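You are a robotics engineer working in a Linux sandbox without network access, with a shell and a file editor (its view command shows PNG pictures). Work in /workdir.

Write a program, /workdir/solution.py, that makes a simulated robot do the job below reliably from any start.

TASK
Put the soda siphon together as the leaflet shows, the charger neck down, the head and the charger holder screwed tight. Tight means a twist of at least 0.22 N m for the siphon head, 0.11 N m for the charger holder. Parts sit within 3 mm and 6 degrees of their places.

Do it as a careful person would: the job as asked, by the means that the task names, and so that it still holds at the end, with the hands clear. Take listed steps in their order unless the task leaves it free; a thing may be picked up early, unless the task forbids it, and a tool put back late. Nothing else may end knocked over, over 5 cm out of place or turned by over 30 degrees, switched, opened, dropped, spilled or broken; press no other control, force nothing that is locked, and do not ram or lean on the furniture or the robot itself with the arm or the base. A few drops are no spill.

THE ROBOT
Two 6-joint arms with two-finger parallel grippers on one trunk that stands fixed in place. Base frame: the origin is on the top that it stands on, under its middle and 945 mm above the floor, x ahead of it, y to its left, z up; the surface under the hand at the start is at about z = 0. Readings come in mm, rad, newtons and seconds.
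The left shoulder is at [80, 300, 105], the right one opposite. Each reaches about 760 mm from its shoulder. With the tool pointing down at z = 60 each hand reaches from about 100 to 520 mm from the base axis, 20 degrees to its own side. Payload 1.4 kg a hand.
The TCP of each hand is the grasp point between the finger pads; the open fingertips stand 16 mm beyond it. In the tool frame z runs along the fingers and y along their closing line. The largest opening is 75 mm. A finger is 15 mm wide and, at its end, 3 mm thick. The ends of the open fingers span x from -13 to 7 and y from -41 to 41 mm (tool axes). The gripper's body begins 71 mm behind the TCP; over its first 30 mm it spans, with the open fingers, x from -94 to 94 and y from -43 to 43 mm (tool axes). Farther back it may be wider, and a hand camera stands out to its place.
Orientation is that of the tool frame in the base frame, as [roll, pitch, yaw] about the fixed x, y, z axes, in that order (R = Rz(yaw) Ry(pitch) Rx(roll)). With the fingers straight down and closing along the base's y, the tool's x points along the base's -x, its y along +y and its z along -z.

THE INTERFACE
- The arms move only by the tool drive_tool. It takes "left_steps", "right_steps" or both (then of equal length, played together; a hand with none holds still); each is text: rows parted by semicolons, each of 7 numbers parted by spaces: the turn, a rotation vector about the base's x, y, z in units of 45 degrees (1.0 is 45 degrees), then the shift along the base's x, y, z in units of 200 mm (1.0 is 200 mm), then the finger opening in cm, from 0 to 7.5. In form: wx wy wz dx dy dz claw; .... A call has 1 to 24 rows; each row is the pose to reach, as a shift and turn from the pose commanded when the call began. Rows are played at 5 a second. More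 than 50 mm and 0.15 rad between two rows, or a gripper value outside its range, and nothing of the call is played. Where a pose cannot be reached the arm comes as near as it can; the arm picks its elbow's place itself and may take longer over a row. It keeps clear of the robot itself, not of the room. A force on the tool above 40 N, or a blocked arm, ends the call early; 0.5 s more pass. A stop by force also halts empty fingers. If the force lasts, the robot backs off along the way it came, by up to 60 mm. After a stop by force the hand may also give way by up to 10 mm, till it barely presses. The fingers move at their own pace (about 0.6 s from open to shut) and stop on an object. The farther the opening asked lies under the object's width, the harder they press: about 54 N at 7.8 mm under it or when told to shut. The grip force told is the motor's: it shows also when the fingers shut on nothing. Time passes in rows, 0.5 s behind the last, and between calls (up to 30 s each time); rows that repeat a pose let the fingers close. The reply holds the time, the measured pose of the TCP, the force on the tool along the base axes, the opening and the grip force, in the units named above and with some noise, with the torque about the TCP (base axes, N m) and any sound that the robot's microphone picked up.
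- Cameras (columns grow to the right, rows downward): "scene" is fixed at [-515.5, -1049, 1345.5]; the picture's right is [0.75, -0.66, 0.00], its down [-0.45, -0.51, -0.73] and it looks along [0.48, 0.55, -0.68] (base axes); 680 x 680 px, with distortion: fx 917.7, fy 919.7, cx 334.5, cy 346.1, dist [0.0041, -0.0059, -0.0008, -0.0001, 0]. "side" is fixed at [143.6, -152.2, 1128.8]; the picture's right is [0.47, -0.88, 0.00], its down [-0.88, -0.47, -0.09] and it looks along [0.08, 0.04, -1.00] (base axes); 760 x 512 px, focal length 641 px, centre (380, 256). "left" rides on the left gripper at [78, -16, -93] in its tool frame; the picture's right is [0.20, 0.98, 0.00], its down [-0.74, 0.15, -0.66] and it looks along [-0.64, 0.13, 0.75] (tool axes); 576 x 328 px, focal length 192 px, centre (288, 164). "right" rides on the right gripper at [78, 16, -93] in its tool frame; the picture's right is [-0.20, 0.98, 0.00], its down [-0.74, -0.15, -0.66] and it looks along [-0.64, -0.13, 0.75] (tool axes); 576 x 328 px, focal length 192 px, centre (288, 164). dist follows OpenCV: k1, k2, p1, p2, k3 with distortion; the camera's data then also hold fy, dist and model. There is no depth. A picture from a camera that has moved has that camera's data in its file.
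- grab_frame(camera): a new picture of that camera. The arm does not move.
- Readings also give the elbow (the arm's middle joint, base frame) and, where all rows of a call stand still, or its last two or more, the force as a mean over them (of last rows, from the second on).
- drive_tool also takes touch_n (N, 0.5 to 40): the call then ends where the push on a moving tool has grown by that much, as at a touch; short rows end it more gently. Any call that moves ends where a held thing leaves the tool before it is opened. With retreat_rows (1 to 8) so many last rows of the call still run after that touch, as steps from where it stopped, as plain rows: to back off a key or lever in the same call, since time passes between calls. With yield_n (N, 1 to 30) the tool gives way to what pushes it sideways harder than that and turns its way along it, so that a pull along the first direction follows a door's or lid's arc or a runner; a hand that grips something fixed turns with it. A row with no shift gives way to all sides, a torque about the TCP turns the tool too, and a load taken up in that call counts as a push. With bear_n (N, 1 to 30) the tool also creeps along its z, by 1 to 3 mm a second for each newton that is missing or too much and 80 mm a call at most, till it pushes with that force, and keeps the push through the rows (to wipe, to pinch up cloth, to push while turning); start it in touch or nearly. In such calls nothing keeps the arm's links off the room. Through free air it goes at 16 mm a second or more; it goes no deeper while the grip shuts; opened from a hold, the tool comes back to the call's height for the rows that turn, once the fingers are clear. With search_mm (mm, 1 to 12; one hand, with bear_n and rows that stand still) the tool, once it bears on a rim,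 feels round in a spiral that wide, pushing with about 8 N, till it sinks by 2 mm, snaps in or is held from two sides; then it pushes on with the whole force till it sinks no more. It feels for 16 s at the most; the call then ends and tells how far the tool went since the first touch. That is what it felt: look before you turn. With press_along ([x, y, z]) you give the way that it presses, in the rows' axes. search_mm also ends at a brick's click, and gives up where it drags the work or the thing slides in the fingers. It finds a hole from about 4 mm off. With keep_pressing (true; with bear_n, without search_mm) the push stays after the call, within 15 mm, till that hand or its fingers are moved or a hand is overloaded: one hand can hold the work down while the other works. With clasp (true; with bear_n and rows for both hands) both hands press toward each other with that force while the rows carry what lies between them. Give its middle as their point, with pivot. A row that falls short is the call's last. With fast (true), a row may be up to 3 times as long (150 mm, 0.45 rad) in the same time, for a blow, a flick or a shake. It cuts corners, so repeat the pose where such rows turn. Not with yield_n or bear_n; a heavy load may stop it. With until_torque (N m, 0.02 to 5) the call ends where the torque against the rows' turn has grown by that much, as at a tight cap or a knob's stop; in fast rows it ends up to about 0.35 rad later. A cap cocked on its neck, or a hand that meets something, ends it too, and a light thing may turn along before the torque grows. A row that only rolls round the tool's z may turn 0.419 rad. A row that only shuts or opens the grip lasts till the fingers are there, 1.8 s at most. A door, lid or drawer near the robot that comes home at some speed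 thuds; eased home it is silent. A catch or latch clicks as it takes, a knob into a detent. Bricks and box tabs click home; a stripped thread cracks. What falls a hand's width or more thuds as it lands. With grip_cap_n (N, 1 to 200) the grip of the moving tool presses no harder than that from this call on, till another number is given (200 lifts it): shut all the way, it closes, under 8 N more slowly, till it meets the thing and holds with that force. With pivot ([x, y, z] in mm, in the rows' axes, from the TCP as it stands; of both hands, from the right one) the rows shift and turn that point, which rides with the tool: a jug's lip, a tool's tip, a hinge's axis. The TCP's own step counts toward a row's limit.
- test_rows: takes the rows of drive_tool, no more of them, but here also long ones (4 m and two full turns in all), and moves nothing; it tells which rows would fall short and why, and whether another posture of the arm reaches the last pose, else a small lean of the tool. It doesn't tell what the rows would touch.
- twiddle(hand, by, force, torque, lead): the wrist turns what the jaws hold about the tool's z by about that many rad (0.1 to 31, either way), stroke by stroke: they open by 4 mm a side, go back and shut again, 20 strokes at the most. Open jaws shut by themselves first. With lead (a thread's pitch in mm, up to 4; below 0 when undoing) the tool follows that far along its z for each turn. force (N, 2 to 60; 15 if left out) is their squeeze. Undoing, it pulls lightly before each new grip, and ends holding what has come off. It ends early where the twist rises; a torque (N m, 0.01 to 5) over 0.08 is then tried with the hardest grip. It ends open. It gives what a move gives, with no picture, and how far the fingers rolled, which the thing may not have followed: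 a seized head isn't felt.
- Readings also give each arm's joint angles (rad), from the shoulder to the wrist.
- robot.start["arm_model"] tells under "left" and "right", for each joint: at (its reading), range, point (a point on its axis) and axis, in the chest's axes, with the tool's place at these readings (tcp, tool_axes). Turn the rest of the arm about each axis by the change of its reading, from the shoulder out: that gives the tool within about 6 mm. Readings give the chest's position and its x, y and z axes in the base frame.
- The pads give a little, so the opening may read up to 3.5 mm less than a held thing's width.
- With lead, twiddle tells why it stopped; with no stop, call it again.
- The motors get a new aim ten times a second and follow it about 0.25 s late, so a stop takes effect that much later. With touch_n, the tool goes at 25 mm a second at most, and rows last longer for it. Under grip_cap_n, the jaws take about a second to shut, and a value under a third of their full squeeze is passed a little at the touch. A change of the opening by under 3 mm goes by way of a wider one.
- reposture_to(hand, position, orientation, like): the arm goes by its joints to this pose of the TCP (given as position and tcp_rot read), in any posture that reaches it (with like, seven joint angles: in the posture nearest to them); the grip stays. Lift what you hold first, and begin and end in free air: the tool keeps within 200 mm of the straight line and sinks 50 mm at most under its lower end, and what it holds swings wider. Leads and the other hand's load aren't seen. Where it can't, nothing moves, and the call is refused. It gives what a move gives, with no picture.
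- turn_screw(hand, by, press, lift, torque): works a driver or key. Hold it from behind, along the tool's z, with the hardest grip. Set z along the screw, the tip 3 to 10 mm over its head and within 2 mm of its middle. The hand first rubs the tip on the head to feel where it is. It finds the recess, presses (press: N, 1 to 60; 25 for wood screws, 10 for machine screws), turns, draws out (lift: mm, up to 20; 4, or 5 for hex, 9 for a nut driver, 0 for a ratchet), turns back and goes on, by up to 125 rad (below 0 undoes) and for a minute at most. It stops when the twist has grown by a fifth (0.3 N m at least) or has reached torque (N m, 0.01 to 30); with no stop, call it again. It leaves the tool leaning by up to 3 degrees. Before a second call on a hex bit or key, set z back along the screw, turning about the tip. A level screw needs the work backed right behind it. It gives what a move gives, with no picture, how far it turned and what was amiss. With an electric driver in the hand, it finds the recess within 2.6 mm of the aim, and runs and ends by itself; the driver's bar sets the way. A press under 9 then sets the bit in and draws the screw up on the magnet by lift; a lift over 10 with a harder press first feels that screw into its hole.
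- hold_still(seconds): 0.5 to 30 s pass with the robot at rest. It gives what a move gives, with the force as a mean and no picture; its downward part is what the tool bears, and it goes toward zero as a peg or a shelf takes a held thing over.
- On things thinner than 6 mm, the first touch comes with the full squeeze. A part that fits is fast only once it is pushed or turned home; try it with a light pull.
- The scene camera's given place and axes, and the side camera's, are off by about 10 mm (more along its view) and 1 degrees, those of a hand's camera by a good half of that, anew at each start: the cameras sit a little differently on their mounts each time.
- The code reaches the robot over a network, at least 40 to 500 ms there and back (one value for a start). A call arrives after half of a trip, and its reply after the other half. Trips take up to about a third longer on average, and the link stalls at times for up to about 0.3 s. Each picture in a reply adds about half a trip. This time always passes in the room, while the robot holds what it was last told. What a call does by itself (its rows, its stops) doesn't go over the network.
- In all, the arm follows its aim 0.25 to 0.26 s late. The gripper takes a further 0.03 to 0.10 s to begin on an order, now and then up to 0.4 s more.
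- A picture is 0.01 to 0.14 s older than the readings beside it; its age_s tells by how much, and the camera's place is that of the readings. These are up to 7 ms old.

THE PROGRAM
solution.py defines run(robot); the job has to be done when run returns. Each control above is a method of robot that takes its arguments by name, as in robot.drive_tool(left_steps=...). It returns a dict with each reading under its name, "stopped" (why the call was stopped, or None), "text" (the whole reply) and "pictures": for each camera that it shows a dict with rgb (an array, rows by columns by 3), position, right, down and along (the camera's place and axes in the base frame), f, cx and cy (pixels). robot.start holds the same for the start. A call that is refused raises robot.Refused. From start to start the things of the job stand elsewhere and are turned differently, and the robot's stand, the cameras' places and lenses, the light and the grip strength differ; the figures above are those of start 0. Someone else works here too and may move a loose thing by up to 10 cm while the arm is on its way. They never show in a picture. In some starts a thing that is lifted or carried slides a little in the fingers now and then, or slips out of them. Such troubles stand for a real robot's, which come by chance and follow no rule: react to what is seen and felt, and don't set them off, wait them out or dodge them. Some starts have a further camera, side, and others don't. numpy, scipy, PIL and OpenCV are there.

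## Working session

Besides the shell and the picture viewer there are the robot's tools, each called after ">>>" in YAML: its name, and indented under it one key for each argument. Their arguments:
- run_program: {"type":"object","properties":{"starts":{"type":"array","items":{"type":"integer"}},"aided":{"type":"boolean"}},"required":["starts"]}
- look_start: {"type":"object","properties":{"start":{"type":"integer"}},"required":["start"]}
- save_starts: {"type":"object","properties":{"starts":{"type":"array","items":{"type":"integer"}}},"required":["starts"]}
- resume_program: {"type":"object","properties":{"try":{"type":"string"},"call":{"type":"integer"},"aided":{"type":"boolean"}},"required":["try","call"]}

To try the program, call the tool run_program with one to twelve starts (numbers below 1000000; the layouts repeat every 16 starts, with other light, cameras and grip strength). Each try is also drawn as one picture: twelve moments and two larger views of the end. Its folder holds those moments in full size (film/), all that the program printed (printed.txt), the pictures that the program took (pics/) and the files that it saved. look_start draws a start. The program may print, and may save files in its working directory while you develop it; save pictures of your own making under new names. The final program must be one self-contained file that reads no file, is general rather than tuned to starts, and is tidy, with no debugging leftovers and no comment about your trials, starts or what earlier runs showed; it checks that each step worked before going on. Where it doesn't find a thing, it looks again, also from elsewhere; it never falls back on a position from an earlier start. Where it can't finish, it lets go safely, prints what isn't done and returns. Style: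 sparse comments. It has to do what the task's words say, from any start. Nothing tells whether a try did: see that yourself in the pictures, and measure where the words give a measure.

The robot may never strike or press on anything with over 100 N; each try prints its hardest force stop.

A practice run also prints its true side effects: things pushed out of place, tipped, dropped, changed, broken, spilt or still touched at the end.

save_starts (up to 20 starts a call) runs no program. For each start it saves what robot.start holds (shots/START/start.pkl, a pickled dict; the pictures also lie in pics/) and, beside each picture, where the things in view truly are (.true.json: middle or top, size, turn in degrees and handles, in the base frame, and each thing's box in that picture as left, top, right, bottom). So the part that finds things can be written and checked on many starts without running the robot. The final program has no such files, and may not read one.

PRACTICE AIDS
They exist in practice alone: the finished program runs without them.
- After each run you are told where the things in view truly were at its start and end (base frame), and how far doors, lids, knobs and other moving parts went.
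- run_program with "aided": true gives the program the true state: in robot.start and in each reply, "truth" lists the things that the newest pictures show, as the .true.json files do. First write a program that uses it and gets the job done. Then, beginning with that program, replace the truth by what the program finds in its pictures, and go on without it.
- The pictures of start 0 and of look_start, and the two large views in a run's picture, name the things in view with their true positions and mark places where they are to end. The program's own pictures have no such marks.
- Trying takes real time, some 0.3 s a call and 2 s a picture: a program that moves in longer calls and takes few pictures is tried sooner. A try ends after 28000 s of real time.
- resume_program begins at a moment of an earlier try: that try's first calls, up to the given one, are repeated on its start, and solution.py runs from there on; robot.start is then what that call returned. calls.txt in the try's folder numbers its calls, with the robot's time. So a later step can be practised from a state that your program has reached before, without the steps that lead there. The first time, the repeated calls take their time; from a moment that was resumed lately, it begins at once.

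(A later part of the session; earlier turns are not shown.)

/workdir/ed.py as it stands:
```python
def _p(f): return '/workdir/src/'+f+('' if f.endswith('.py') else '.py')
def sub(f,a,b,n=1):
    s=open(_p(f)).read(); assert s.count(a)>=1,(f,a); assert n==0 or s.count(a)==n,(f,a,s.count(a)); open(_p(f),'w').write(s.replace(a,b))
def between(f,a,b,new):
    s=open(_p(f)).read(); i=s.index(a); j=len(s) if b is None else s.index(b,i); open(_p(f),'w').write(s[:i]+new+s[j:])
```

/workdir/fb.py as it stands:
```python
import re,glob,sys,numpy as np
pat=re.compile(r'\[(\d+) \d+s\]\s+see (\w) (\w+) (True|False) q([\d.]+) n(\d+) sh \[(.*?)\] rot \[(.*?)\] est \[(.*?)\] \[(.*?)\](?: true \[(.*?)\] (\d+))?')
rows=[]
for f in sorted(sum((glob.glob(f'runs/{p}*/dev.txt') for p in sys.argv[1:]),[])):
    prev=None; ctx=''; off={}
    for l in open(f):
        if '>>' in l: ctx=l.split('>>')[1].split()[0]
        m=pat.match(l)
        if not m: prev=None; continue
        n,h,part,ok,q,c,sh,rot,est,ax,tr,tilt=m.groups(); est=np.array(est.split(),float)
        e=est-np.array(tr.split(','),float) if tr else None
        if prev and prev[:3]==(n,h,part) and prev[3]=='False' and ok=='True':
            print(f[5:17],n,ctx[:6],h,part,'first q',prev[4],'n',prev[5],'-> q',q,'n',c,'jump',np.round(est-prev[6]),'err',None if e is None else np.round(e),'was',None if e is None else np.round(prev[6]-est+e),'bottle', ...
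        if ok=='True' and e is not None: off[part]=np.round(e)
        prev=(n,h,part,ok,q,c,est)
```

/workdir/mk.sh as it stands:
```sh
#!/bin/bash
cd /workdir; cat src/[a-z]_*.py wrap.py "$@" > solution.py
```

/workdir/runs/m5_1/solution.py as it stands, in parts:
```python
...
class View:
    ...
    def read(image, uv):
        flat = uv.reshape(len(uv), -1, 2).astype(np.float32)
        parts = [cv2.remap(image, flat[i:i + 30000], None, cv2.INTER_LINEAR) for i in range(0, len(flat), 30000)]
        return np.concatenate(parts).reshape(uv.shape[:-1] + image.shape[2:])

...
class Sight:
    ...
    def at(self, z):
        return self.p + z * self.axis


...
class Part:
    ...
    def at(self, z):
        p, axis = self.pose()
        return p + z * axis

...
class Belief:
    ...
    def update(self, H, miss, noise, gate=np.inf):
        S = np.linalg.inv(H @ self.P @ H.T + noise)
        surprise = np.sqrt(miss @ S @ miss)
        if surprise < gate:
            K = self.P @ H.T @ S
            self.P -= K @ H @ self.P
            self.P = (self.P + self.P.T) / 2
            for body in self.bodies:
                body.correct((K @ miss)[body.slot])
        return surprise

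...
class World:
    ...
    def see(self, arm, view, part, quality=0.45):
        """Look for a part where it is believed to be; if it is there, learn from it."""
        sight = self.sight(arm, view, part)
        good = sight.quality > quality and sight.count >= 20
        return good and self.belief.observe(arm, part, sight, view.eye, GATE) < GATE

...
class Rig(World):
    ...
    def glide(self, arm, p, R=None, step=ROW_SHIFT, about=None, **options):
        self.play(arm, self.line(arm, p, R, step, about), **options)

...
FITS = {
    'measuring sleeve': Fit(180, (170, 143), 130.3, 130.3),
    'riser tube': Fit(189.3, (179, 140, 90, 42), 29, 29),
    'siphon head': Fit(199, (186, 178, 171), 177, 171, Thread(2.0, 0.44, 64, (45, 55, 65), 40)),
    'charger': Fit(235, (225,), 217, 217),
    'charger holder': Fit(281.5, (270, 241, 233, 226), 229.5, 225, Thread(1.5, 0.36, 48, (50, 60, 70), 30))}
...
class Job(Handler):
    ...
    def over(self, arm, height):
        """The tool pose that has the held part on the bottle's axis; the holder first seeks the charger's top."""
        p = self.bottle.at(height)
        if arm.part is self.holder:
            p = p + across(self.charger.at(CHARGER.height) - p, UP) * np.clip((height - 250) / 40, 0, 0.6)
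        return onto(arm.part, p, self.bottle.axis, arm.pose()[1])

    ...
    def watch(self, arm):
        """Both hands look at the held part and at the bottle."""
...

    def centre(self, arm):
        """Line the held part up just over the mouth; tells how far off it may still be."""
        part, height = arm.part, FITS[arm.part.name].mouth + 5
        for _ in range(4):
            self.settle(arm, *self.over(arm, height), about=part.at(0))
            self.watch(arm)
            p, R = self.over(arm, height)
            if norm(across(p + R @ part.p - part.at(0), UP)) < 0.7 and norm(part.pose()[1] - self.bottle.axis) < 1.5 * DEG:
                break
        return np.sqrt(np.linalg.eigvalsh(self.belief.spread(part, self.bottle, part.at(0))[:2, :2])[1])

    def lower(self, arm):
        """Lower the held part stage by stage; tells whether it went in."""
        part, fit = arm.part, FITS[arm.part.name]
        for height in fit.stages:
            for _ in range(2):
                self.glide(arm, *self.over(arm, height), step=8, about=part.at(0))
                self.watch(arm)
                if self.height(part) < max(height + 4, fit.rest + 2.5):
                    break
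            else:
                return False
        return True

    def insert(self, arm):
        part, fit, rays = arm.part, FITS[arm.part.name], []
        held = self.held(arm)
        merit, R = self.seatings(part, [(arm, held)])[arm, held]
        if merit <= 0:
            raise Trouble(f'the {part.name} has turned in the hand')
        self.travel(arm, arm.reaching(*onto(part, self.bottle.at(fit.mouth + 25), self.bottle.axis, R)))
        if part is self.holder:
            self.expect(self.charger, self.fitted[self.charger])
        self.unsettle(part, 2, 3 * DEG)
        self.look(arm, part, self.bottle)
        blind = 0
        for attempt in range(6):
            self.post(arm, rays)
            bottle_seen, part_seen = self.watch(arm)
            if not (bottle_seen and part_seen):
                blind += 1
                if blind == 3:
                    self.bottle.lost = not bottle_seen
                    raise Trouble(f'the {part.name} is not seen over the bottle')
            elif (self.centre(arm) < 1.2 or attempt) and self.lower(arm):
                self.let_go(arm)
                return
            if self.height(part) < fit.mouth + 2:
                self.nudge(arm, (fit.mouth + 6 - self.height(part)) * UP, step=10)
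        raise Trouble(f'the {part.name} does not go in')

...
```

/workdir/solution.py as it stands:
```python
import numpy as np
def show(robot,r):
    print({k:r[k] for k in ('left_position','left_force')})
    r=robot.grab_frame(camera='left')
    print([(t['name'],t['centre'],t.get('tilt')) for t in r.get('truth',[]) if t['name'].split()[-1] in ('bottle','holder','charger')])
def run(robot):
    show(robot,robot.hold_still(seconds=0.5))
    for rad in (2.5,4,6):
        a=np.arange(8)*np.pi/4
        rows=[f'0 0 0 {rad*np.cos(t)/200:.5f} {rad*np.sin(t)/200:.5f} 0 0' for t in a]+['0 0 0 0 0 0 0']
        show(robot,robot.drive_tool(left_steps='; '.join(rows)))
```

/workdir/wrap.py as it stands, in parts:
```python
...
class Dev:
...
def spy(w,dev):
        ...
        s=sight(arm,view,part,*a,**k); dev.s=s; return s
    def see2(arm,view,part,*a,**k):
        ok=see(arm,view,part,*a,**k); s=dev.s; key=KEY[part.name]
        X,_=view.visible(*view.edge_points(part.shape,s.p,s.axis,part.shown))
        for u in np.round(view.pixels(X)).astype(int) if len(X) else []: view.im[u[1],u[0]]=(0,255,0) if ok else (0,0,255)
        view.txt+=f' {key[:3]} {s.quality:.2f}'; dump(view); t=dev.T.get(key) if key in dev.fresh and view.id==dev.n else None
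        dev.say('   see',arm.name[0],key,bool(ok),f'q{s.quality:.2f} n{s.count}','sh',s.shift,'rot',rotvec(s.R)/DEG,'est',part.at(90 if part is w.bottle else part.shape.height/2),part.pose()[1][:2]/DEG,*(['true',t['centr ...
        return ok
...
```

>>> resume_program:
  try: "019_start222"
  call: 410
  aided: true

```text
start 222: the program ran to its end; ended at 644 s after 8 calls; force stops 0; side effects: siphon holder is still touched; picture: runs/028_start222/film.png
truly, at the start (base frame, mm): siphon bottle middle [433.0, 202.0, 90.0], turned -71.0 degrees; measuring sleeve middle [228.0, 205.0, 30.0], turned -43.0 degrees; riser tube middle [289.0, 384.0, 91.0], turned -80.0 degrees; gas charger middle [298.0, 335.0, 68.0], turned -80.0 degrees; siphon head middle [219.0, -81.0, 32.0], turned -22.0 degrees; charger holder middle [330.0, 206.0, 33.0], turned 120.0 degrees; parts block middle [289.0, 384.0, 26.0], turned -80.0 degrees; leaflet middle [515.0, -86.0, 133.0], turned -91.0 degrees; round tray middle [270.0, -550.0, 12.0], turned -90.0 degrees; napkin caddy middle [725.0, 515.0, -59.0], turned -90.0 degrees
truly, at the end (base frame, mm): siphon bottle middle [342.0, 1.0, 90.0], turned -93.0 degrees; measuring sleeve middle [342.0, 1.0, 159.0], turned -90.0 degrees; riser tube middle [342.0, 1.0, 114.0], turned -165.0 degrees; gas charger middle [342.0, 0.0, 249.0], turned -156.0 degrees; siphon head middle [339.0, 2.0, 203.0], turned -17.0 degrees; charger holder middle [345.0, -2.0, 267.0], turned 60.0 degrees; leaflet middle [515.0, -86.0, 133.0], turned -91.0 degrees
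{'left_position': [338.8, -4.8, 297.0], 'left_force': [0.0, 0.1, 4.0]}
[('siphon bottle', [342.0, 1.0, 90.0], 0), ('gas charger', [341.0, 1.0, 249.0], 2), ('charger holder', [344.0, 0.0, 267.0], 1)]
{'left_position': [340.5, -5.9, 296.9], 'left_force': [-0.5, 0.7, 1.9]}
[('siphon bottle', [342.0, 1.0, 90.0], 0), ('gas charger', [342.0, 0.0, 249.0], 1), ('charger holder', [345.0, -1.0, 267.0], 1)]
{'left_position': [340.5, -6.3, 296.9], 'left_force': [0.1, -1.0, 2.7]}
[('siphon bottle', [342.0, 1.0, 90.0], 0), ('gas charger', [342.0, 0.0, 249.0], 0), ('charger holder', [345.0, -2.0, 267.0], 1)]
{'left_position': [340.3, -6.1, 297.1], 'left_force': [0.4, -1.8, 3.4]}
[('siphon bottle', [342.0, 1.0, 90.0], 0), ('gas charger', [342.0, 0.0, 249.0], 0), ('charger holder', [345.0, -2.0, 267.0], 1)]
```

```bash
cd /workdir; python3 - <<'E'
exec(open('ed.py').read())
sub('g_job','''    def centre(self, arm):
        """Line the held part up just over the mouth; tells how far off it may still be."""
        part, height = arm.part, FITS[arm.part.name].mouth + 5
''','''    def centre(self, arm, height):
        """Line the held part up with the bottle at that height; tells how far off it may still be."""
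        part = arm.part
''')
between('g_job','    def lower(self, arm):','    def insert(self, arm):','''    def lower(self, arm):
        """Lower the held part stage by stage, lifting it off a rim that it catches on; tells whether it went in."""
        part, fit = arm.part, FITS[arm.part.name]
        for height in fit.stages:
            for attempt in range(3):
                if attempt:
                    self.centre(arm, self.height(part) + 4)
                self.glide(arm, *self.over(arm, height), step=8, about=part.at(0))
                if self.height(part) < fit.guided:
                    return True
                self.watch(arm)
                if self.height(part) < max(height + 4, fit.rest + 3):
                    break
            else:
                return False
        return True

''')
sub('g_job','(self.centre(arm) < 1.2 or attempt)','(self.centre(arm, fit.mouth + 5) < 1.2 or attempt)')
E
python3 - <<'E'
s=open('/workdir/wrap.py').read()
if 'surprise' not in s:
    s=s.replace("    def see2(arm,view,part,*a,**k):\n        ok=see(","    obs=w.belief.observe\n    def obs2(*a): dev.surprise=obs(*a); return dev.surprise\n    w.belief.observe=obs2\n    def see2(arm,view,part,*a,**k):\n        dev.surprise=-1; ok=see(")
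    s=s.replace("*(['true',t['centre'],t['tilt']] if t else []))","*(['true',t['centre'],t['tilt']] if t else []),'s%.1f'%dev.surprise)")
    open('/workdir/wrap.py','w').write(s)
E
./mk.sh; cp solution.py sol029.py; sed -n 1,200p mock.py | head -30; (OMP_NUM_THREADS=1 timeout 500 python3 mock.py 8 1 | tail -8)
```

```text
# crude stand-in for the robot: kinematics, rule-based contacts and a flat renderer.  mock.py LAYOUT SEED [events]
import pickle,sys,os,json,time,glob,shutil
N,SEED=int(sys.argv[1]),int(sys.argv[2]); EV=sys.argv[3:]
D=f'/workdir/runs/m{N}_{SEED}'; shutil.rmtree(D,ignore_errors=True); os.makedirs(D); src=open('/workdir/solution.py').read(); os.chdir(D); open('solution.py','w').write(src); exec(compile(src,D+'/solution.py','exec'))
rng=np.random.default_rng(SEED); INV={v:k for k,v in NM.items()}
class Mock:
    class Refused(Exception): pass
    def __init__(s):
        st=pickle.load(open(f'/workdir/shots/{N}/start.pkl','rb')); T={}
        for f in glob.glob(f'/workdir/shots/{N}/pics/000_*.true.json'):
            for t in json.load(open(f))['things']: T[NM.get(t['name'],t['name'])]=t
        w=s.w=World(); w.note(st); s.t=0; s.seat={}; s.turned={}; s.hits={}; s.cap={}; s.tz={}; s.twist={}; s.ev=list(EV)
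        for k in NM.values(): getattr(w,k).p=np.r_[T[k]['centre'][:2],round(T[k]['foot_top_z'][0])].astype(float)
        w.block.p=np.array(T['parts block']['centre'],float); w.block.R=turn(UP*T['parts block']['yaw']*DEG)
        x,y=T['leaflet']['centre'][:2]; yaw=(T['leaflet']['yaw']+90)*DEG; s.board=BOARD@turn(yaw*UP).T+[x,y,0]
        w.leaflet.R=turn(yaw*UP)@basis(unit(BOARD[3]-BOARD[0]),[0,-1,0]); w.leaflet.p=s.board.mean(0)+46*w.leaflet.R[:,2]
        for a in w.arms: a.error[:6]=rng.normal(size=6)*JOINT_OFFSET*.9; a.cmd=forward(a.read,a.side); a.eye=a.eye+rng.normal(size=3)*2; a.on=None; s.tz[a]=0
        s.start=s.reply(); s.start['pictures']={a.name:s.render(a) for a in w.arms}
    def reply(s,stopped=None):
        r=dict(text='',stopped=stopped,time_s=s.t)
        for a in s.w.arms: r.update({a.name+'_joint angles':np.insert(a.read,2,0),a.name+'_position':forward(a.read,a.side)[0],a.name+'_gripper_width':round(a.width,1),a.name+'_gripper_force':0,a.name+'_force':[0,0,round(getattr(a,'fz',0),1)],a.name+'_ft_torque':[0,0,round(s.tz[a]+rng.normal()*.04,2)]})
        return r
    def grab_frame(s,camera):
        s.t+=.5; return {'pictures':{camera:s.render(getattr(s.w,camera))},'truth':[dict(name=INV[KEY[p.name]],centre=p.at(p.shape.height/2).round(),tilt=round(np.arccos(min(p.pose()[1][2],1))/DEG)) for p in s.w.parts]}
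    def render(s,a):
        w=s.w; p,R=a.pose(); eye=p+R@a.eye; C=a.lens@R.T; im=np.full((656,1152,3),(170,150,125),np.uint8); items=[]
        def col(c,k=0): return np.array([182,162,137])*np.exp(np.linalg.solve(TINTS.T,c)+k)-12
        def add(X,c,key=None): items.append((norm(X.mean(0)-eye) if key is None else key,X,c))
        ring=level(np.arange(32)*np.pi/16)
        def pieces(part,z0=-1):
8 1 [] seated 5 {'siphon head': 0.51, 'charger holder': np.float64(0.37)} hits {} sim 568 calls 359 cpu 40 unused []
maxrss 245
```

>>> run_program:
  starts: [208,211,213,214,216,217,219,223,230,234,236,237]
  aided: true

```text
start 208: the program ran to its end; ended at 749 s after 502 calls; force stops 0; side effects: none; picture: runs/029_start208/film.png
truly, at the start (base frame, mm): siphon bottle middle [287.0, -187.0, 90.0], turned 32.0 degrees; measuring sleeve middle [199.0, 26.0, 31.0], turned -115.0 degrees; riser tube middle [249.0, 29.0, 91.0], turned -118.0 degrees; gas charger middle [226.0, -15.0, 68.0], turned -118.0 degrees; siphon head middle [394.0, 27.0, 32.0], turned 107.0 degrees; charger holder middle [141.0, -56.0, 33.0], turned 86.0 degrees; leaflet middle [558.0, -302.0, 133.0], turned -91.0 degrees; parts block middle [249.0, 29.0, 26.0], turned -118.0 degrees; napkin caddy middle [725.0, 315.0, -59.0], turned -90.0 degrees; short straw middle [706.0, 475.0, -52.0], turned -75.0 degrees; short straw middle [708.0, 483.0, -53.0], turned -73.0 degrees; short straw middle [713.0, 491.0, -51.0], turned -62.0 degrees; short straw middle [724.0, 476.0, -51.0], turned -82.0 degrees; short straw middle [710.0, 500.0, -51.0], turned -52.0 degrees
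truly, at the end (base frame, mm): siphon bottle middle [367.0, 181.0, 90.0], turned 76.0 degrees; measuring sleeve middle [367.0, 181.0, 159.0], turned -110.0 degrees; riser tube middle [368.0, 180.0, 114.0], turned -84.0 degrees; gas charger middle [367.0, 181.0, 249.0], turned -83.0 degrees; siphon head middle [368.0, 178.0, 203.0], turned 116.0 degrees; charger holder middle [367.0, 181.0, 257.0], turned 144.0 degrees; leaflet middle [558.0, -302.0, 133.0], turned -91.0 degrees; parts block middle [249.0, 29.0, 26.0], turned -118.0 degrees
The measuring sleeve is in place.
The riser tube is in place.
The siphon head is in place.
The charger is in place.
Working on the charger holder: the charger holder slipped out of the left hand.
The charger holder is in place.

start 211: the program ran to its end; ended at 675 s after 446 calls; force stops 0; side effects: none; picture: runs/029_start211/film.png
truly, at the start (base frame, mm): siphon bottle middle [293.0, -20.0, 90.0], turned -53.0 degrees; measuring sleeve middle [106.0, -37.0, 30.0], turned -32.0 degrees; riser tube middle [259.0, 168.0, 91.0], turned -70.0 degrees; gas charger middle [276.0, 121.0, 68.0], turned -70.0 degrees; siphon head middle [256.0, -189.0, 32.0], turned 67.0 degrees; charger holder middle [256.0, -316.0, 33.0], turned 59.0 degrees; leaflet middle [479.0, -330.0, 133.0], turned -84.0 degrees; parts block middle [259.0, 168.0, 26.0], turned -70.0 degrees; napkin caddy middle [675.0, 315.0, -59.0], turned -90.0 degrees; glass jar middle [813.0, 293.0, 10.0], turned -70.0 degrees
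truly, at the end (base frame, mm): siphon bottle middle [295.0, -19.0, 90.0], turned -53.0 degrees; measuring sleeve middle [295.0, -19.0, 159.0], turned -114.0 degrees; riser tube middle [295.0, -20.0, 114.0], turned -91.0 degrees; gas charger middle [295.0, -19.0, 249.0], turned -88.0 degrees; siphon head middle [295.0, -23.0, 203.0], turned 91.0 degrees; charger holder middle [295.0, -19.0, 257.0], turned 153.0 degrees; leaflet middle [479.0, -330.0, 133.0], turned -84.0 degrees; parts block middle [259.0, 168.0, 26.0], turned -70.0 degrees
The measuring sleeve is in place.
The riser tube is in place.
The siphon head is in place.
The charger is in place.
The charger holder is in place.

start 213: the program ran to its end; ended at 760 s after 559 calls; force stops 0; side effects: none; picture: runs/029_start213/film.png
truly, at the start (base frame, mm): siphon bottle middle [164.0, -60.0, 90.0], turned 83.0 degrees; measuring sleeve middle [92.0, 107.0, 30.0], turned 114.0 degrees; riser tube middle [327.0, 188.0, 91.0], turned -59.0 degrees; gas charger middle [353.0, 146.0, 68.0], turned -59.0 degrees; siphon head middle [65.0, -164.0, 32.0], turned 27.0 degrees; charger holder middle [215.0, -265.0, 33.0], turned 168.0 degrees; leaflet middle [446.0, -255.0, 133.0], turned -77.0 degrees; parts block middle [327.0, 188.0, 26.0], turned -59.0 degrees; napkin caddy middle [675.0, 315.0, -59.0], turned -90.0 degrees; glass jar middle [813.0, 293.0, 10.0], turned -70.0 degrees
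truly, at the end (base frame, mm): siphon bottle middle [290.0, 32.0, 90.0], turned 98.0 degrees; measuring sleeve middle [290.0, 32.0, 159.0], turned 94.0 degrees; riser tube middle [291.0, 33.0, 114.0], turned -104.0 degrees; gas charger middle [290.0, 32.0, 249.0], turned -83.0 degrees; siphon head middle [289.0, 29.0, 203.0], turned 60.0 degrees; charger holder middle [290.0, 32.0, 257.0], turned -171.0 degrees; leaflet middle [446.0, -255.0, 133.0], turned -77.0 degrees; parts block middle [327.0, 188.0, 26.0], turned -59.0 degrees
Working on the measuring sleeve: the measuring sleeve is not where it was.
The measuring sleeve is in place.
The riser tube is in place.
The siphon head is in place.
The charger is in place.
The charger holder is in place.

start 214: the program ran to its end; ended at 711 s after 460 calls; force stops 0; side effects: none; picture: runs/029_start214/film.png
truly, at the start (base frame, mm): siphon bottle middle [302.0, -42.0, 90.0], turned -67.0 degrees; measuring sleeve middle [180.0, -35.0, 30.0], turned 97.0 degrees; riser tube middle [171.0, 149.0, 91.0], turned -80.0 degrees; gas charger middle [179.0, 100.0, 68.0], turned -80.0 degrees; siphon head middle [127.0, -171.0, 32.0], turned -93.0 degrees; charger holder middle [266.0, -225.0, 33.0], turned 151.0 degrees; leaflet middle [479.0, -286.0, 133.0], turned -87.0 degrees; parts block middle [171.0, 149.0, 26.0], turned -80.0 degrees; napkin caddy middle [675.0, 365.0, -59.0], turned -90.0 degrees; round tray middle [220.0, -700.0, 12.0], turned -90.0 degrees; glass jar middle [813.0, 343.0, 10.0], turned -70.0 degrees
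truly, at the end (base frame, mm): siphon bottle middle [303.0, -42.0, 90.0], turned -68.0 degrees; measuring sleeve middle [302.0, -42.0, 159.0], turned 109.0 degrees; riser tube middle [302.0, -42.0, 114.0], turned -111.0 degrees; gas charger middle [303.0, -42.0, 249.0], turned -117.0 degrees; siphon head middle [302.0, -39.0, 203.0], turned -71.0 degrees; charger holder middle [303.0, -42.0, 257.0], turned -151.0 degrees; leaflet middle [479.0, -286.0, 133.0], turned -87.0 degrees; parts block middle [171.0, 149.0, 26.0], turned -80.0 degrees
The measuring sleeve is in place.
The riser tube is in place.
The siphon head is in place.
The charger is in place.
The charger holder is in place.

start 216: the program ran to its end; ended at 628 s after 409 calls; force stops 0; side effects: none; picture: runs/029_start216/film.png
truly, at the start (base frame, mm): siphon bottle middle [284.0, -38.0, 90.0], turned -19.0 degrees; measuring sleeve middle [236.0, 350.0, 30.0], turned 17.0 degrees; riser tube middle [224.0, 220.0, 91.0], turned -63.0 degrees; gas charger middle [255.0, 181.0, 68.0], turned -52.0 degrees; siphon head middle [255.0, -250.0, 32.0], turned -77.0 degrees; charger holder middle [349.0, -160.0, 33.0], turned 104.0 degrees; leaflet middle [543.0, -256.0, 133.0], turned -89.0 degrees; parts block middle [224.0, 220.0, 26.0], turned -52.0 degrees; napkin caddy middle [725.0, 365.0, -59.0], turned -90.0 degrees; short straw middle [706.0, 525.0, -52.0], turned -75.0 degrees; short straw middle [708.0, 533.0, -53.0], turned -73.0 degrees; short straw middle [724.0, 526.0, -51.0], turned -82.0 degrees; short straw middle [713.0, 541.0, -51.0], turned -62.0 degrees; round tray middle [270.0, -700.0, 12.0], turned -90.0 degrees
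truly, at the end (base frame, mm): siphon bottle middle [288.0, -33.0, 90.0], turned -31.0 degrees; measuring sleeve middle [287.0, -34.0, 159.0], turned -91.0 degrees; riser tube middle [287.0, -35.0, 114.0], turned -104.0 degrees; gas charger middle [288.0, -33.0, 249.0], turned -98.0 degrees; siphon head middle [286.0, -31.0, 203.0], turned -50.0 degrees; charger holder middle [288.0, -33.0, 257.0], turned 138.0 degrees; parts block middle [224.0, 220.0, 26.0], turned -52.0 degrees; leaflet middle [543.0, -256.0, 133.0], turned -89.0 degrees
The measuring sleeve is in place.
The riser tube is in place.
The siphon head is in place.
The charger is in place.
The charger holder is in place.

start 217: the program ran to its end; ended at 636 s after 461 calls; force stops 0; side effects: none; picture: runs/029_start217/film.png
truly, at the start (base frame, mm): siphon bottle middle [317.0, 21.0, 90.0], turned 40.0 degrees; measuring sleeve middle [143.0, 109.0, 30.0], turned -176.0 degrees; riser tube middle [339.0, 183.0, 91.0], turned -119.0 degrees; gas charger middle [314.0, 140.0, 68.0], turned -119.0 degrees; siphon head middle [132.0, -58.0, 32.0], turned 104.0 degrees; charger holder middle [349.0, -144.0, 33.0], turned 3.0 degrees; parts block middle [339.0, 183.0, 26.0], turned -119.0 degrees; leaflet middle [541.0, -218.0, 133.0], turned -89.0 degrees; round tray middle [270.0, -650.0, 12.0], turned -90.0 degrees; napkin caddy middle [725.0, 415.0, -59.0], turned -90.0 degrees
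truly, at the end (base frame, mm): siphon bottle middle [316.0, 20.0, 90.0], turned 30.0 degrees; measuring sleeve middle [316.0, 20.0, 159.0], turned 167.0 degrees; riser tube middle [316.0, 21.0, 114.0], turned -155.0 degrees; gas charger middle [316.0, 20.0, 249.0], turned -142.0 degrees; siphon head middle [318.0, 18.0, 203.0], turned 140.0 degrees; charger holder middle [316.0, 20.0, 257.0], turned 38.0 degrees; parts block middle [339.0, 183.0, 26.0], turned -119.0 degrees; leaflet middle [541.0, -218.0, 133.0], turned -89.0 degrees; round tray middle [270.0, -650.0, 12.0], turned -90.0 degrees
The measuring sleeve is in place.
The riser tube is in place.
The siphon head is in place.
The charger is in place.
The charger holder is in place.

start 219: the program ran to its end; ended at 809 s after 535 calls; force stops 0; side effects: none; picture: runs/029_start219/film.png
truly, at the start (base frame, mm): siphon bottle middle [279.0, 202.0, 90.0], turned 16.0 degrees; measuring sleeve middle [336.0, 440.0, 30.0], turned 167.0 degrees; riser tube middle [442.0, 248.0, 91.0], turned -69.0 degrees; gas charger middle [460.0, 201.0, 68.0], turned -69.0 degrees; siphon head middle [164.0, -176.0, 32.0], turned 47.0 degrees; charger holder middle [280.0, 112.0, 33.0], turned 158.0 degrees; parts block middle [443.0, 248.0, 26.0], turned -69.0 degrees; leaflet middle [553.0, -101.0, 133.0], turned -89.0 degrees; round tray middle [270.0, -550.0, 12.0], turned -90.0 degrees
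truly, at the end (base frame, mm): siphon bottle middle [331.0, 13.0, 90.0], turned -8.0 degrees; measuring sleeve middle [331.0, 13.0, 159.0], turned 91.0 degrees; riser tube middle [331.0, 13.0, 114.0], turned -106.0 degrees; gas charger middle [331.0, 13.0, 249.0], turned -100.0 degrees; siphon head middle [329.0, 11.0, 203.0], turned 50.0 degrees; charger holder middle [331.0, 13.0, 257.0], turned 119.0 degrees; parts block middle [442.0, 248.0, 26.0], turned -69.0 degrees; round tray middle [270.0, -550.0, 12.0], turned -90.0 degrees; leaflet middle [553.0, -101.0, 133.0], turned -89.0 degrees
Working on the measuring sleeve: the bottle slipped out of the left hand.
The measuring sleeve is in place.
The riser tube is in place.
The siphon head is in place.
The charger is in place.
The charger holder is in place.

start 223: the program ran to its end; ended at 990 s after 645 calls; force stops 0; side effects: none; picture: runs/029_start223/film.png
truly, at the start (base frame, mm): siphon bottle middle [222.0, 10.0, 90.0], turned -1.0 degrees; measuring sleeve middle [460.0, 42.0, 30.0], turned -35.0 degrees; riser tube middle [246.0, 167.0, 91.0], turned -88.0 degrees; gas charger middle [248.0, 117.0, 68.0], turned -88.0 degrees; siphon head middle [183.0, -190.0, 32.0], turned -41.0 degrees; charger holder middle [309.0, -3.0, 33.0], turned 121.0 degrees; leaflet middle [517.0, -338.0, 133.0], turned -89.0 degrees; parts block middle [246.0, 167.0, 26.0], turned -88.0 degrees; napkin caddy middle [725.0, 315.0, -59.0], turned -90.0 degrees; short straw middle [706.0, 475.0, -52.0], turned -75.0 degrees; short straw middle [713.0, 491.0, -51.0], turned -62.0 degrees; short straw middle [724.0, 476.0, -51.0], turned -82.0 degrees; short straw middle [710.0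, 500.0, -51.0], turned -52.0 degrees; short straw middle [732.0, 476.0, -50.0], turned -51.0 degrees; short straw middle [726.0, 519.0, -53.0], turned -68.0 degrees
truly, at the end (base frame, mm): siphon bottle middle [228.0, 18.0, 90.0], turned -16.0 degrees; measuring sleeve middle [228.0, 18.0, 159.0], turned -90.0 degrees; riser tube middle [228.0, 17.0, 114.0], turned -140.0 degrees; gas charger middle [228.0, 18.0, 249.0], turned -106.0 degrees; siphon head middle [226.0, 21.0, 203.0], turned -60.0 degrees; charger holder middle [228.0, 18.0, 257.0], turned 150.0 degrees; parts block middle [246.0, 167.0, 26.0], turned -88.0 degrees; leaflet middle [517.0, -338.0, 133.0], turned -89.0 degrees
The measuring sleeve is in place.
The riser tube is in place.
The siphon head is in place.
The charger is in place.
Working on the charger holder: the charger holder slipped out of the right hand.
Working on the charger holder: the charger holder slipped out of the left hand.
Working on the charger holder: the charger holder slipped out of the right hand.
The charger holder is in place.

start 230: the program ran to its end; ended at 720 s after 506 calls; force stops 0; side effects: none; picture: runs/029_start230/film.png
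truly, at the start (base frame, mm): siphon bottle middle [302.0, -42.0, 90.0], turned -67.0 degrees; measuring sleeve middle [180.0, -35.0, 30.0], turned 97.0 degrees; riser tube middle [171.0, 149.0, 91.0], turned -80.0 degrees; gas charger middle [179.0, 100.0, 68.0], turned -80.0 degrees; siphon head middle [127.0, -171.0, 32.0], turned -93.0 degrees; charger holder middle [266.0, -225.0, 33.0], turned 151.0 degrees; leaflet middle [479.0, -286.0, 133.0], turned -87.0 degrees; parts block middle [171.0, 149.0, 26.0], turned -80.0 degrees; napkin caddy middle [675.0, 365.0, -59.0], turned -90.0 degrees; short straw middle [656.0, 525.0, -52.0], turned -75.0 degrees; short straw middle [674.0, 526.0, -51.0], turned -82.0 degrees; short straw middle [663.0, 541.0, -51.0], turned -62.0 degrees; short straw middle [660.0, 550.0, -51.0], turned -52.0 degrees; short straw middle [676.0, 569.0, -53.0], turned -68.0 degrees; bar spoon middle [803.0, 352.0, -9.0], turned 59.0 degrees; bar spoon middle [800.0, 345.0, -10.0], turned 89.0 degrees
truly, at the end (base frame, mm): siphon bottle middle [341.0, 2.0, 90.0], turned -62.0 degrees; measuring sleeve middle [341.0, 2.0, 159.0], turned -50.0 degrees; riser tube middle [341.0, 2.0, 114.0], turned -110.0 degrees; gas charger middle [341.0, 2.0, 249.0], turned -108.0 degrees; siphon head middle [339.0, 5.0, 203.0], turned -57.0 degrees; charger holder middle [341.0, 2.0, 257.0], turned 138.0 degrees; leaflet middle [479.0, -286.0, 133.0], turned -87.0 degrees; parts block middle [171.0, 149.0, 26.0], turned -80.0 degrees
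Working on the measuring sleeve: the measuring sleeve slipped out of the right hand.
The measuring sleeve is in place.
The riser tube is in place.
The siphon head is in place.
The charger is in place.
The charger holder is in place.

start 234: the program ran to its end; ended at 745 s after 519 calls; force stops 0; side effects: none; picture: runs/029_start234/film.png
truly, at the start (base frame, mm): siphon bottle middle [261.0, 61.0, 90.0], turned -7.0 degrees; measuring sleeve middle [235.0, 206.0, 30.0], turned -28.0 degrees; riser tube middle [140.0, 171.0, 91.0], turned -105.0 degrees; gas charger middle [127.0, 123.0, 68.0], turned -105.0 degrees; siphon head middle [190.0, -81.0, 32.0], turned -73.0 degrees; charger holder middle [171.0, -256.0, 33.0], turned -90.0 degrees; leaflet middle [440.0, -178.0, 133.0], turned -93.0 degrees; parts block middle [140.0, 171.0, 26.0], turned -105.0 degrees; napkin caddy middle [625.0, 365.0, -59.0], turned -90.0 degrees; glass jar middle [763.0, 343.0, 10.0], turned -70.0 degrees; straw caddy middle [640.0, 580.0, -70.0], turned -90.0 degrees; round tray middle [170.0, -700.0, 12.0], turned -90.0 degrees
truly, at the end (base frame, mm): siphon bottle middle [266.0, 59.0, 90.0], turned -15.0 degrees; measuring sleeve middle [266.0, 58.0, 159.0], turned -15.0 degrees; riser tube middle [266.0, 57.0, 114.0], turned -135.0 degrees; gas charger middle [266.0, 59.0, 249.0], turned -18.0 degrees; siphon head middle [266.0, 62.0, 203.0], turned -87.0 degrees; charger holder middle [266.0, 59.0, 257.0], turned -62.0 degrees; leaflet middle [440.0, -178.0, 133.0], turned -93.0 degrees; parts block middle [140.0, 171.0, 26.0], turned -105.0 degrees
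The measuring sleeve is in place.
The riser tube is in place.
The siphon head is in place.
Working on the charger: the charger slipped out of the right hand.
The charger is in place.
The charger holder is in place.

start 236: the program ran to its end; ended at 620 s after 458 calls; force stops 0; side effects: none; picture: runs/029_start236/film.png
truly, at the start (base frame, mm): siphon bottle middle [329.0, 188.0, 90.0], turned 175.0 degrees; measuring sleeve middle [197.0, 359.0, 30.0], turned -82.0 degrees; riser tube middle [355.0, 365.0, 91.0], turned -93.0 degrees; gas charger middle [353.0, 315.0, 68.0], turned -93.0 degrees; siphon head middle [148.0, -113.0, 32.0], turned 35.0 degrees; charger holder middle [199.0, 103.0, 33.0], turned -47.0 degrees; leaflet middle [531.0, -137.0, 133.0], turned -94.0 degrees; round tray middle [270.0, -550.0, 12.0], turned -90.0 degrees; parts block middle [355.0, 365.0, 26.0], turned -93.0 degrees
truly, at the end (base frame, mm): siphon bottle middle [331.0, 189.0, 90.0], turned 164.0 degrees; measuring sleeve middle [331.0, 189.0, 159.0], turned -166.0 degrees; riser tube middle [331.0, 190.0, 114.0], turned -139.0 degrees; gas charger middle [332.0, 189.0, 249.0], turned -125.0 degrees; siphon head middle [330.0, 186.0, 203.0], turned 64.0 degrees; charger holder middle [331.0, 189.0, 257.0], turned -66.0 degrees; parts block middle [355.0, 365.0, 26.0], turned -93.0 degrees; round tray middle [270.0, -550.0, 12.0], turned -90.0 degrees; leaflet middle [531.0, -137.0, 133.0], turned -94.0 degrees
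The measuring sleeve is in place.
The riser tube is in place.
The siphon head is in place.
The charger is in place.
The charger holder is in place.

start 237: the program ran to its end; ended at 941 s after 514 calls; force stops 0; side effects: none; picture: runs/029_start237/film.png
truly, at the start (base frame, mm): siphon bottle middle [139.0, 177.0, 90.0], turned -149.0 degrees; measuring sleeve middle [279.0, 100.0, 30.0], turned 178.0 degrees; riser tube middle [313.0, 293.0, 91.0], turned -85.0 degrees; gas charger middle [318.0, 243.0, 68.0], turned -85.0 degrees; siphon head middle [234.0, -90.0, 32.0], turned -166.0 degrees; charger holder middle [194.0, 47.0, 33.0], turned 46.0 degrees; parts block middle [314.0, 293.0, 26.0], turned -85.0 degrees; leaflet middle [460.0, -186.0, 133.0], turned -82.0 degrees; napkin caddy middle [675.0, 415.0, -59.0], turned -90.0 degrees; round tray middle [220.0, -650.0, 12.0], turned -90.0 degrees; short straw middle [656.0, 575.0, -52.0], turned -75.0 degrees; short straw middle [658.0, 583.0, -53.0], turned -73.0 degrees; short straw middle [674.0, 576.0, -51.0], turned -82.0 degrees; short straw middle [663.0, 591.0, -51.0], turned -62.0 degrees; short straw middle [682.0, 576.0, -50.0], turned -51.0 degrees; short straw middle [660.0, 600.0, -51.0], turned -52.0 degrees
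truly, at the end (base frame, mm): siphon bottle middle [368.0, 120.0, 90.0], turned 179.0 degrees; measuring sleeve middle [368.0, 120.0, 159.0], turned 178.0 degrees; riser tube middle [369.0, 120.0, 114.0], turned -121.0 degrees; gas charger middle [368.0, 120.0, 249.0], turned -78.0 degrees; siphon head middle [371.0, 121.0, 203.0], turned -164.0 degrees; charger holder middle [368.0, 120.0, 257.0], turned 42.0 degrees; parts block middle [314.0, 293.0, 26.0], turned -85.0 degrees; leaflet middle [460.0, -186.0, 133.0], turned -82.0 degrees; round tray middle [220.0, -650.0, 12.0], turned -90.0 degrees
The measuring sleeve is in place.
The riser tube is in place.
Working on the siphon head: the siphon head is not where it was.
The siphon head is in place.
Working on the charger: the left hand does not get round the charger.
The charger is in place.
The charger holder is in place.
```

```bash
cd /workdir; cat > nm.sh <<'E'
#!/bin/bash
for r in runs/$1_*; do echo "${r:5}: $(grep -c '>> lower' $r/dev.txt) lowers, $(grep -c '<< lower False' $r/dev.txt) failed; recentred $(awk '/>> lower/{a=1}/<< lower/{a=0} a&&/<< centre/{n++}END{print n+0}' $r/dev.txt); $(grep -c '>> post' $r/dev.txt) posts; seated- $(grep -c '<< seated False' $r/dev.txt); maxF $(grep -oE 'F \[[^]]*\]' $r/dev.txt | tr -d 'F[]' | awk '{f=sqrt($1*$1+$2*$2+$3*$3); if(f>m)m=f}END{printf "%.0f",m}'); $(grep TROUBLE $r/dev.txt | sed -E 's/^\[([0-9]+).*TROUBLE /\1 /' | tr '\n' ';')"; done
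E
chmod +x nm.sh; ./nm.sh 029; cat tw.py | head -20; python3 fb.py 029 | sed -E 's/ +/ /g; s/\[ /[/g; s/\.( |\])/\1/g' | cut -c5-
```

```text
029_start208: 5 lowers, 0 failed; recentred 0; 7 posts; seated- 0; maxF 9; 356 travel the charger holder slipped out of the left hand;
029_start211: 5 lowers, 0 failed; recentred 0; 7 posts; seated- 0; maxF 5; 
029_start213: 5 lowers, 0 failed; recentred 3; 6 posts; seated- 0; maxF 10; 71 approach the measuring sleeve is not where it was;
029_start214: 5 lowers, 0 failed; recentred 1; 7 posts; seated- 0; maxF 6; 
029_start216: 5 lowers, 0 failed; recentred 0; 7 posts; seated- 0; maxF 5; 
029_start217: 5 lowers, 0 failed; recentred 0; 7 posts; seated- 0; maxF 5; 
029_start219: 5 lowers, 0 failed; recentred 0; 7 posts; seated- 0; maxF 8; 49 travel the bottle slipped out of the left hand;
029_start223: 5 lowers, 0 failed; recentred 1; 7 posts; seated- 0; maxF 16; 325 travel the charger holder slipped out of the right hand;398 travel the charger holder slipped out of the left hand;428 travel the charger holder slipped out of the right hand;
029_start230: 5 lowers, 0 failed; recentred 0; 7 posts; seated- 0; maxF 10; 50 travel the measuring sleeve slipped out of the right hand;
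029_start234: 5 lowers, 0 failed; recentred 0; 7 posts; seated- 0; maxF 9; 261 pick the charger slipped out of the right hand;
029_start236: 5 lowers, 0 failed; recentred 0; 7 posts; seated- 0; maxF 5; 
029_start237: 5 lowers, 0 failed; recentred 0; 7 posts; seated- 0; maxF 9; 165 approach the siphon head is not where it was;337 approach the left hand does not get round the charger;
import sys,re,glob
for d in sorted(glob.glob(f'runs/{sys.argv[1]}*')):
    on=False; out=[]
    for l in open(d+'/dev.txt'):
        if '>> snug' in l: on=True; out=[l.split('snug')[1].split('(')[0]+re.search(r'\((.*)\)',l)[1]]
        elif on and ('>>' in l or 'TROUBLE' in l): on=False; print(d[5:],' '.join(out))
        elif on and 'drive' in l:
            m=re.search(r' w(\d+) .*Tz (\S+) (\S+) g (\S+)',l); out.append(f'| {m[1]}° {float(m[2])*100:.0f}/{-float(m[3])*100:.0f}'+(' STOP' if 'STOP' in l else '')+(' SND' if 'SND' in l else ''))
start211 288 post r charger first q 0.68 n 52 -> q 0.73 n 41 jump [1 -1 -4] err [-5 4 -5] was [-6 5 -1] bottle [-6 4 -0]
start211 296 lower l charger first q 0.63 n 56 -> q 0.64 n 55 jump [0 -0 5] err [-5 5 2] was [-5 5 -3] bottle [-5 6 -0]
start213 99 post l bottle first q 0.77 n 35 -> q 0.75 n 35 jump [-1 -1 3] err [4 -8 3] was [5 -7 -0] bottle [5 -7 -0]
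start213 236 post r head first q 0.58 n 97 -> q 0.64 n 82 jump [0 1 -6] err [-1 -3 -6] was [-1 -5 1] bottle [-3 -7 2]
start213 240 post l head first q 0.68 n 128 -> q 0.68 n 128 jump [0 -1 6] err [-1 -4 -0] was [-1 -3 -6] bottle [-3 -7 2]
start214 291 post r charger first q 0.67 n 59 -> q 0.68 n 61 jump [2 1 -0] err [-7 3 -3] was [-9 2 -3] bottle [-9 2 -1]
start217 338 post l charger first q 0.77 n 40 -> q 0.76 n 42 jump [15 -7 4] err [16 -8 3] was [1 -1 -1] bottle [-0 0 0]
start217 344 post l charger first q 0.83 n 30 -> q 0.83 n 30 jump [-15 5 -2] err [1 -3 2] was [16 -8 4] bottle [-1 -0 -0]
start219 376 post l charger first q 0.69 n 63 -> q 0.68 n 61 jump [0 -0 -4] err [7 -12 -2] was [7 -12 2] bottle [9 -13 -0]
start219 452 lower l bottle first q 0.54 n 19 -> q 0.60 n 26 jump [-4 -0 0] err [6 -13 -1] was [10 -12 -1] bottle [10 -12 -1]
start223 304 lower l charger first q 0.65 n 46 -> q 0.75 n 47 jump [-0 0 1] err [3 1 -1] was [3 1 -2] bottle [1 1 0]
start223 397 approa l holder first q 0.37 n 100 -> q 0.59 n 88 jump [-0 2 -13] err [0 -1 4] was [0 -3 18] bottle [1 2 0]
start223 513 post l holder first q 0.66 n 60 -> q 0.72 n 61 jump [5 6 -2] err [8 12 1] was [3 6 2] bottle [1 1 0]
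start223 519 post l holder first q 0.58 n 73 -> q 0.61 n 68 jump [5 7 1] err [12 19 2] was [7 12 2] bottle [1 1 0]
start223 527 lower r holder first q 0.62 n 91 -> q 0.76 n 83 jump [-5 -6 2] err [9 12 8] was [14 18 7] bottle [1 1 0]
start223 540 lower l holder first q 0.80 n 61 -> q 0.81 n 65 jump [4 6 2] err [9 12 2] was [5 6 0] bottle [1 1 0]
start223 546 lower l holder first q 0.73 n 54 -> q 0.68 n 63 jump [-6 -10 0] err [3 1 2] was [9 11 1] bottle [1 1 0]
start234 314 let_go r charger first q 0.40 n 86 -> q 0.82 n 71 jump [10 10 -0] err [3 5 -0] was [-7 -5 0] bottle [12 5 0]
start234 354 post l charger first q 0.66 n 54 -> q 0.67 n 53 jump [-3 -4 12] err [12 3 1] was [15 7 -10] bottle [12 2 -0]
start234 360 post l charger first q 0.51 n 66 -> q 0.76 n 51 jump [-4 -6 -8] err [12 6 -4] was [15 12 4] bottle [12 8 -0]
```

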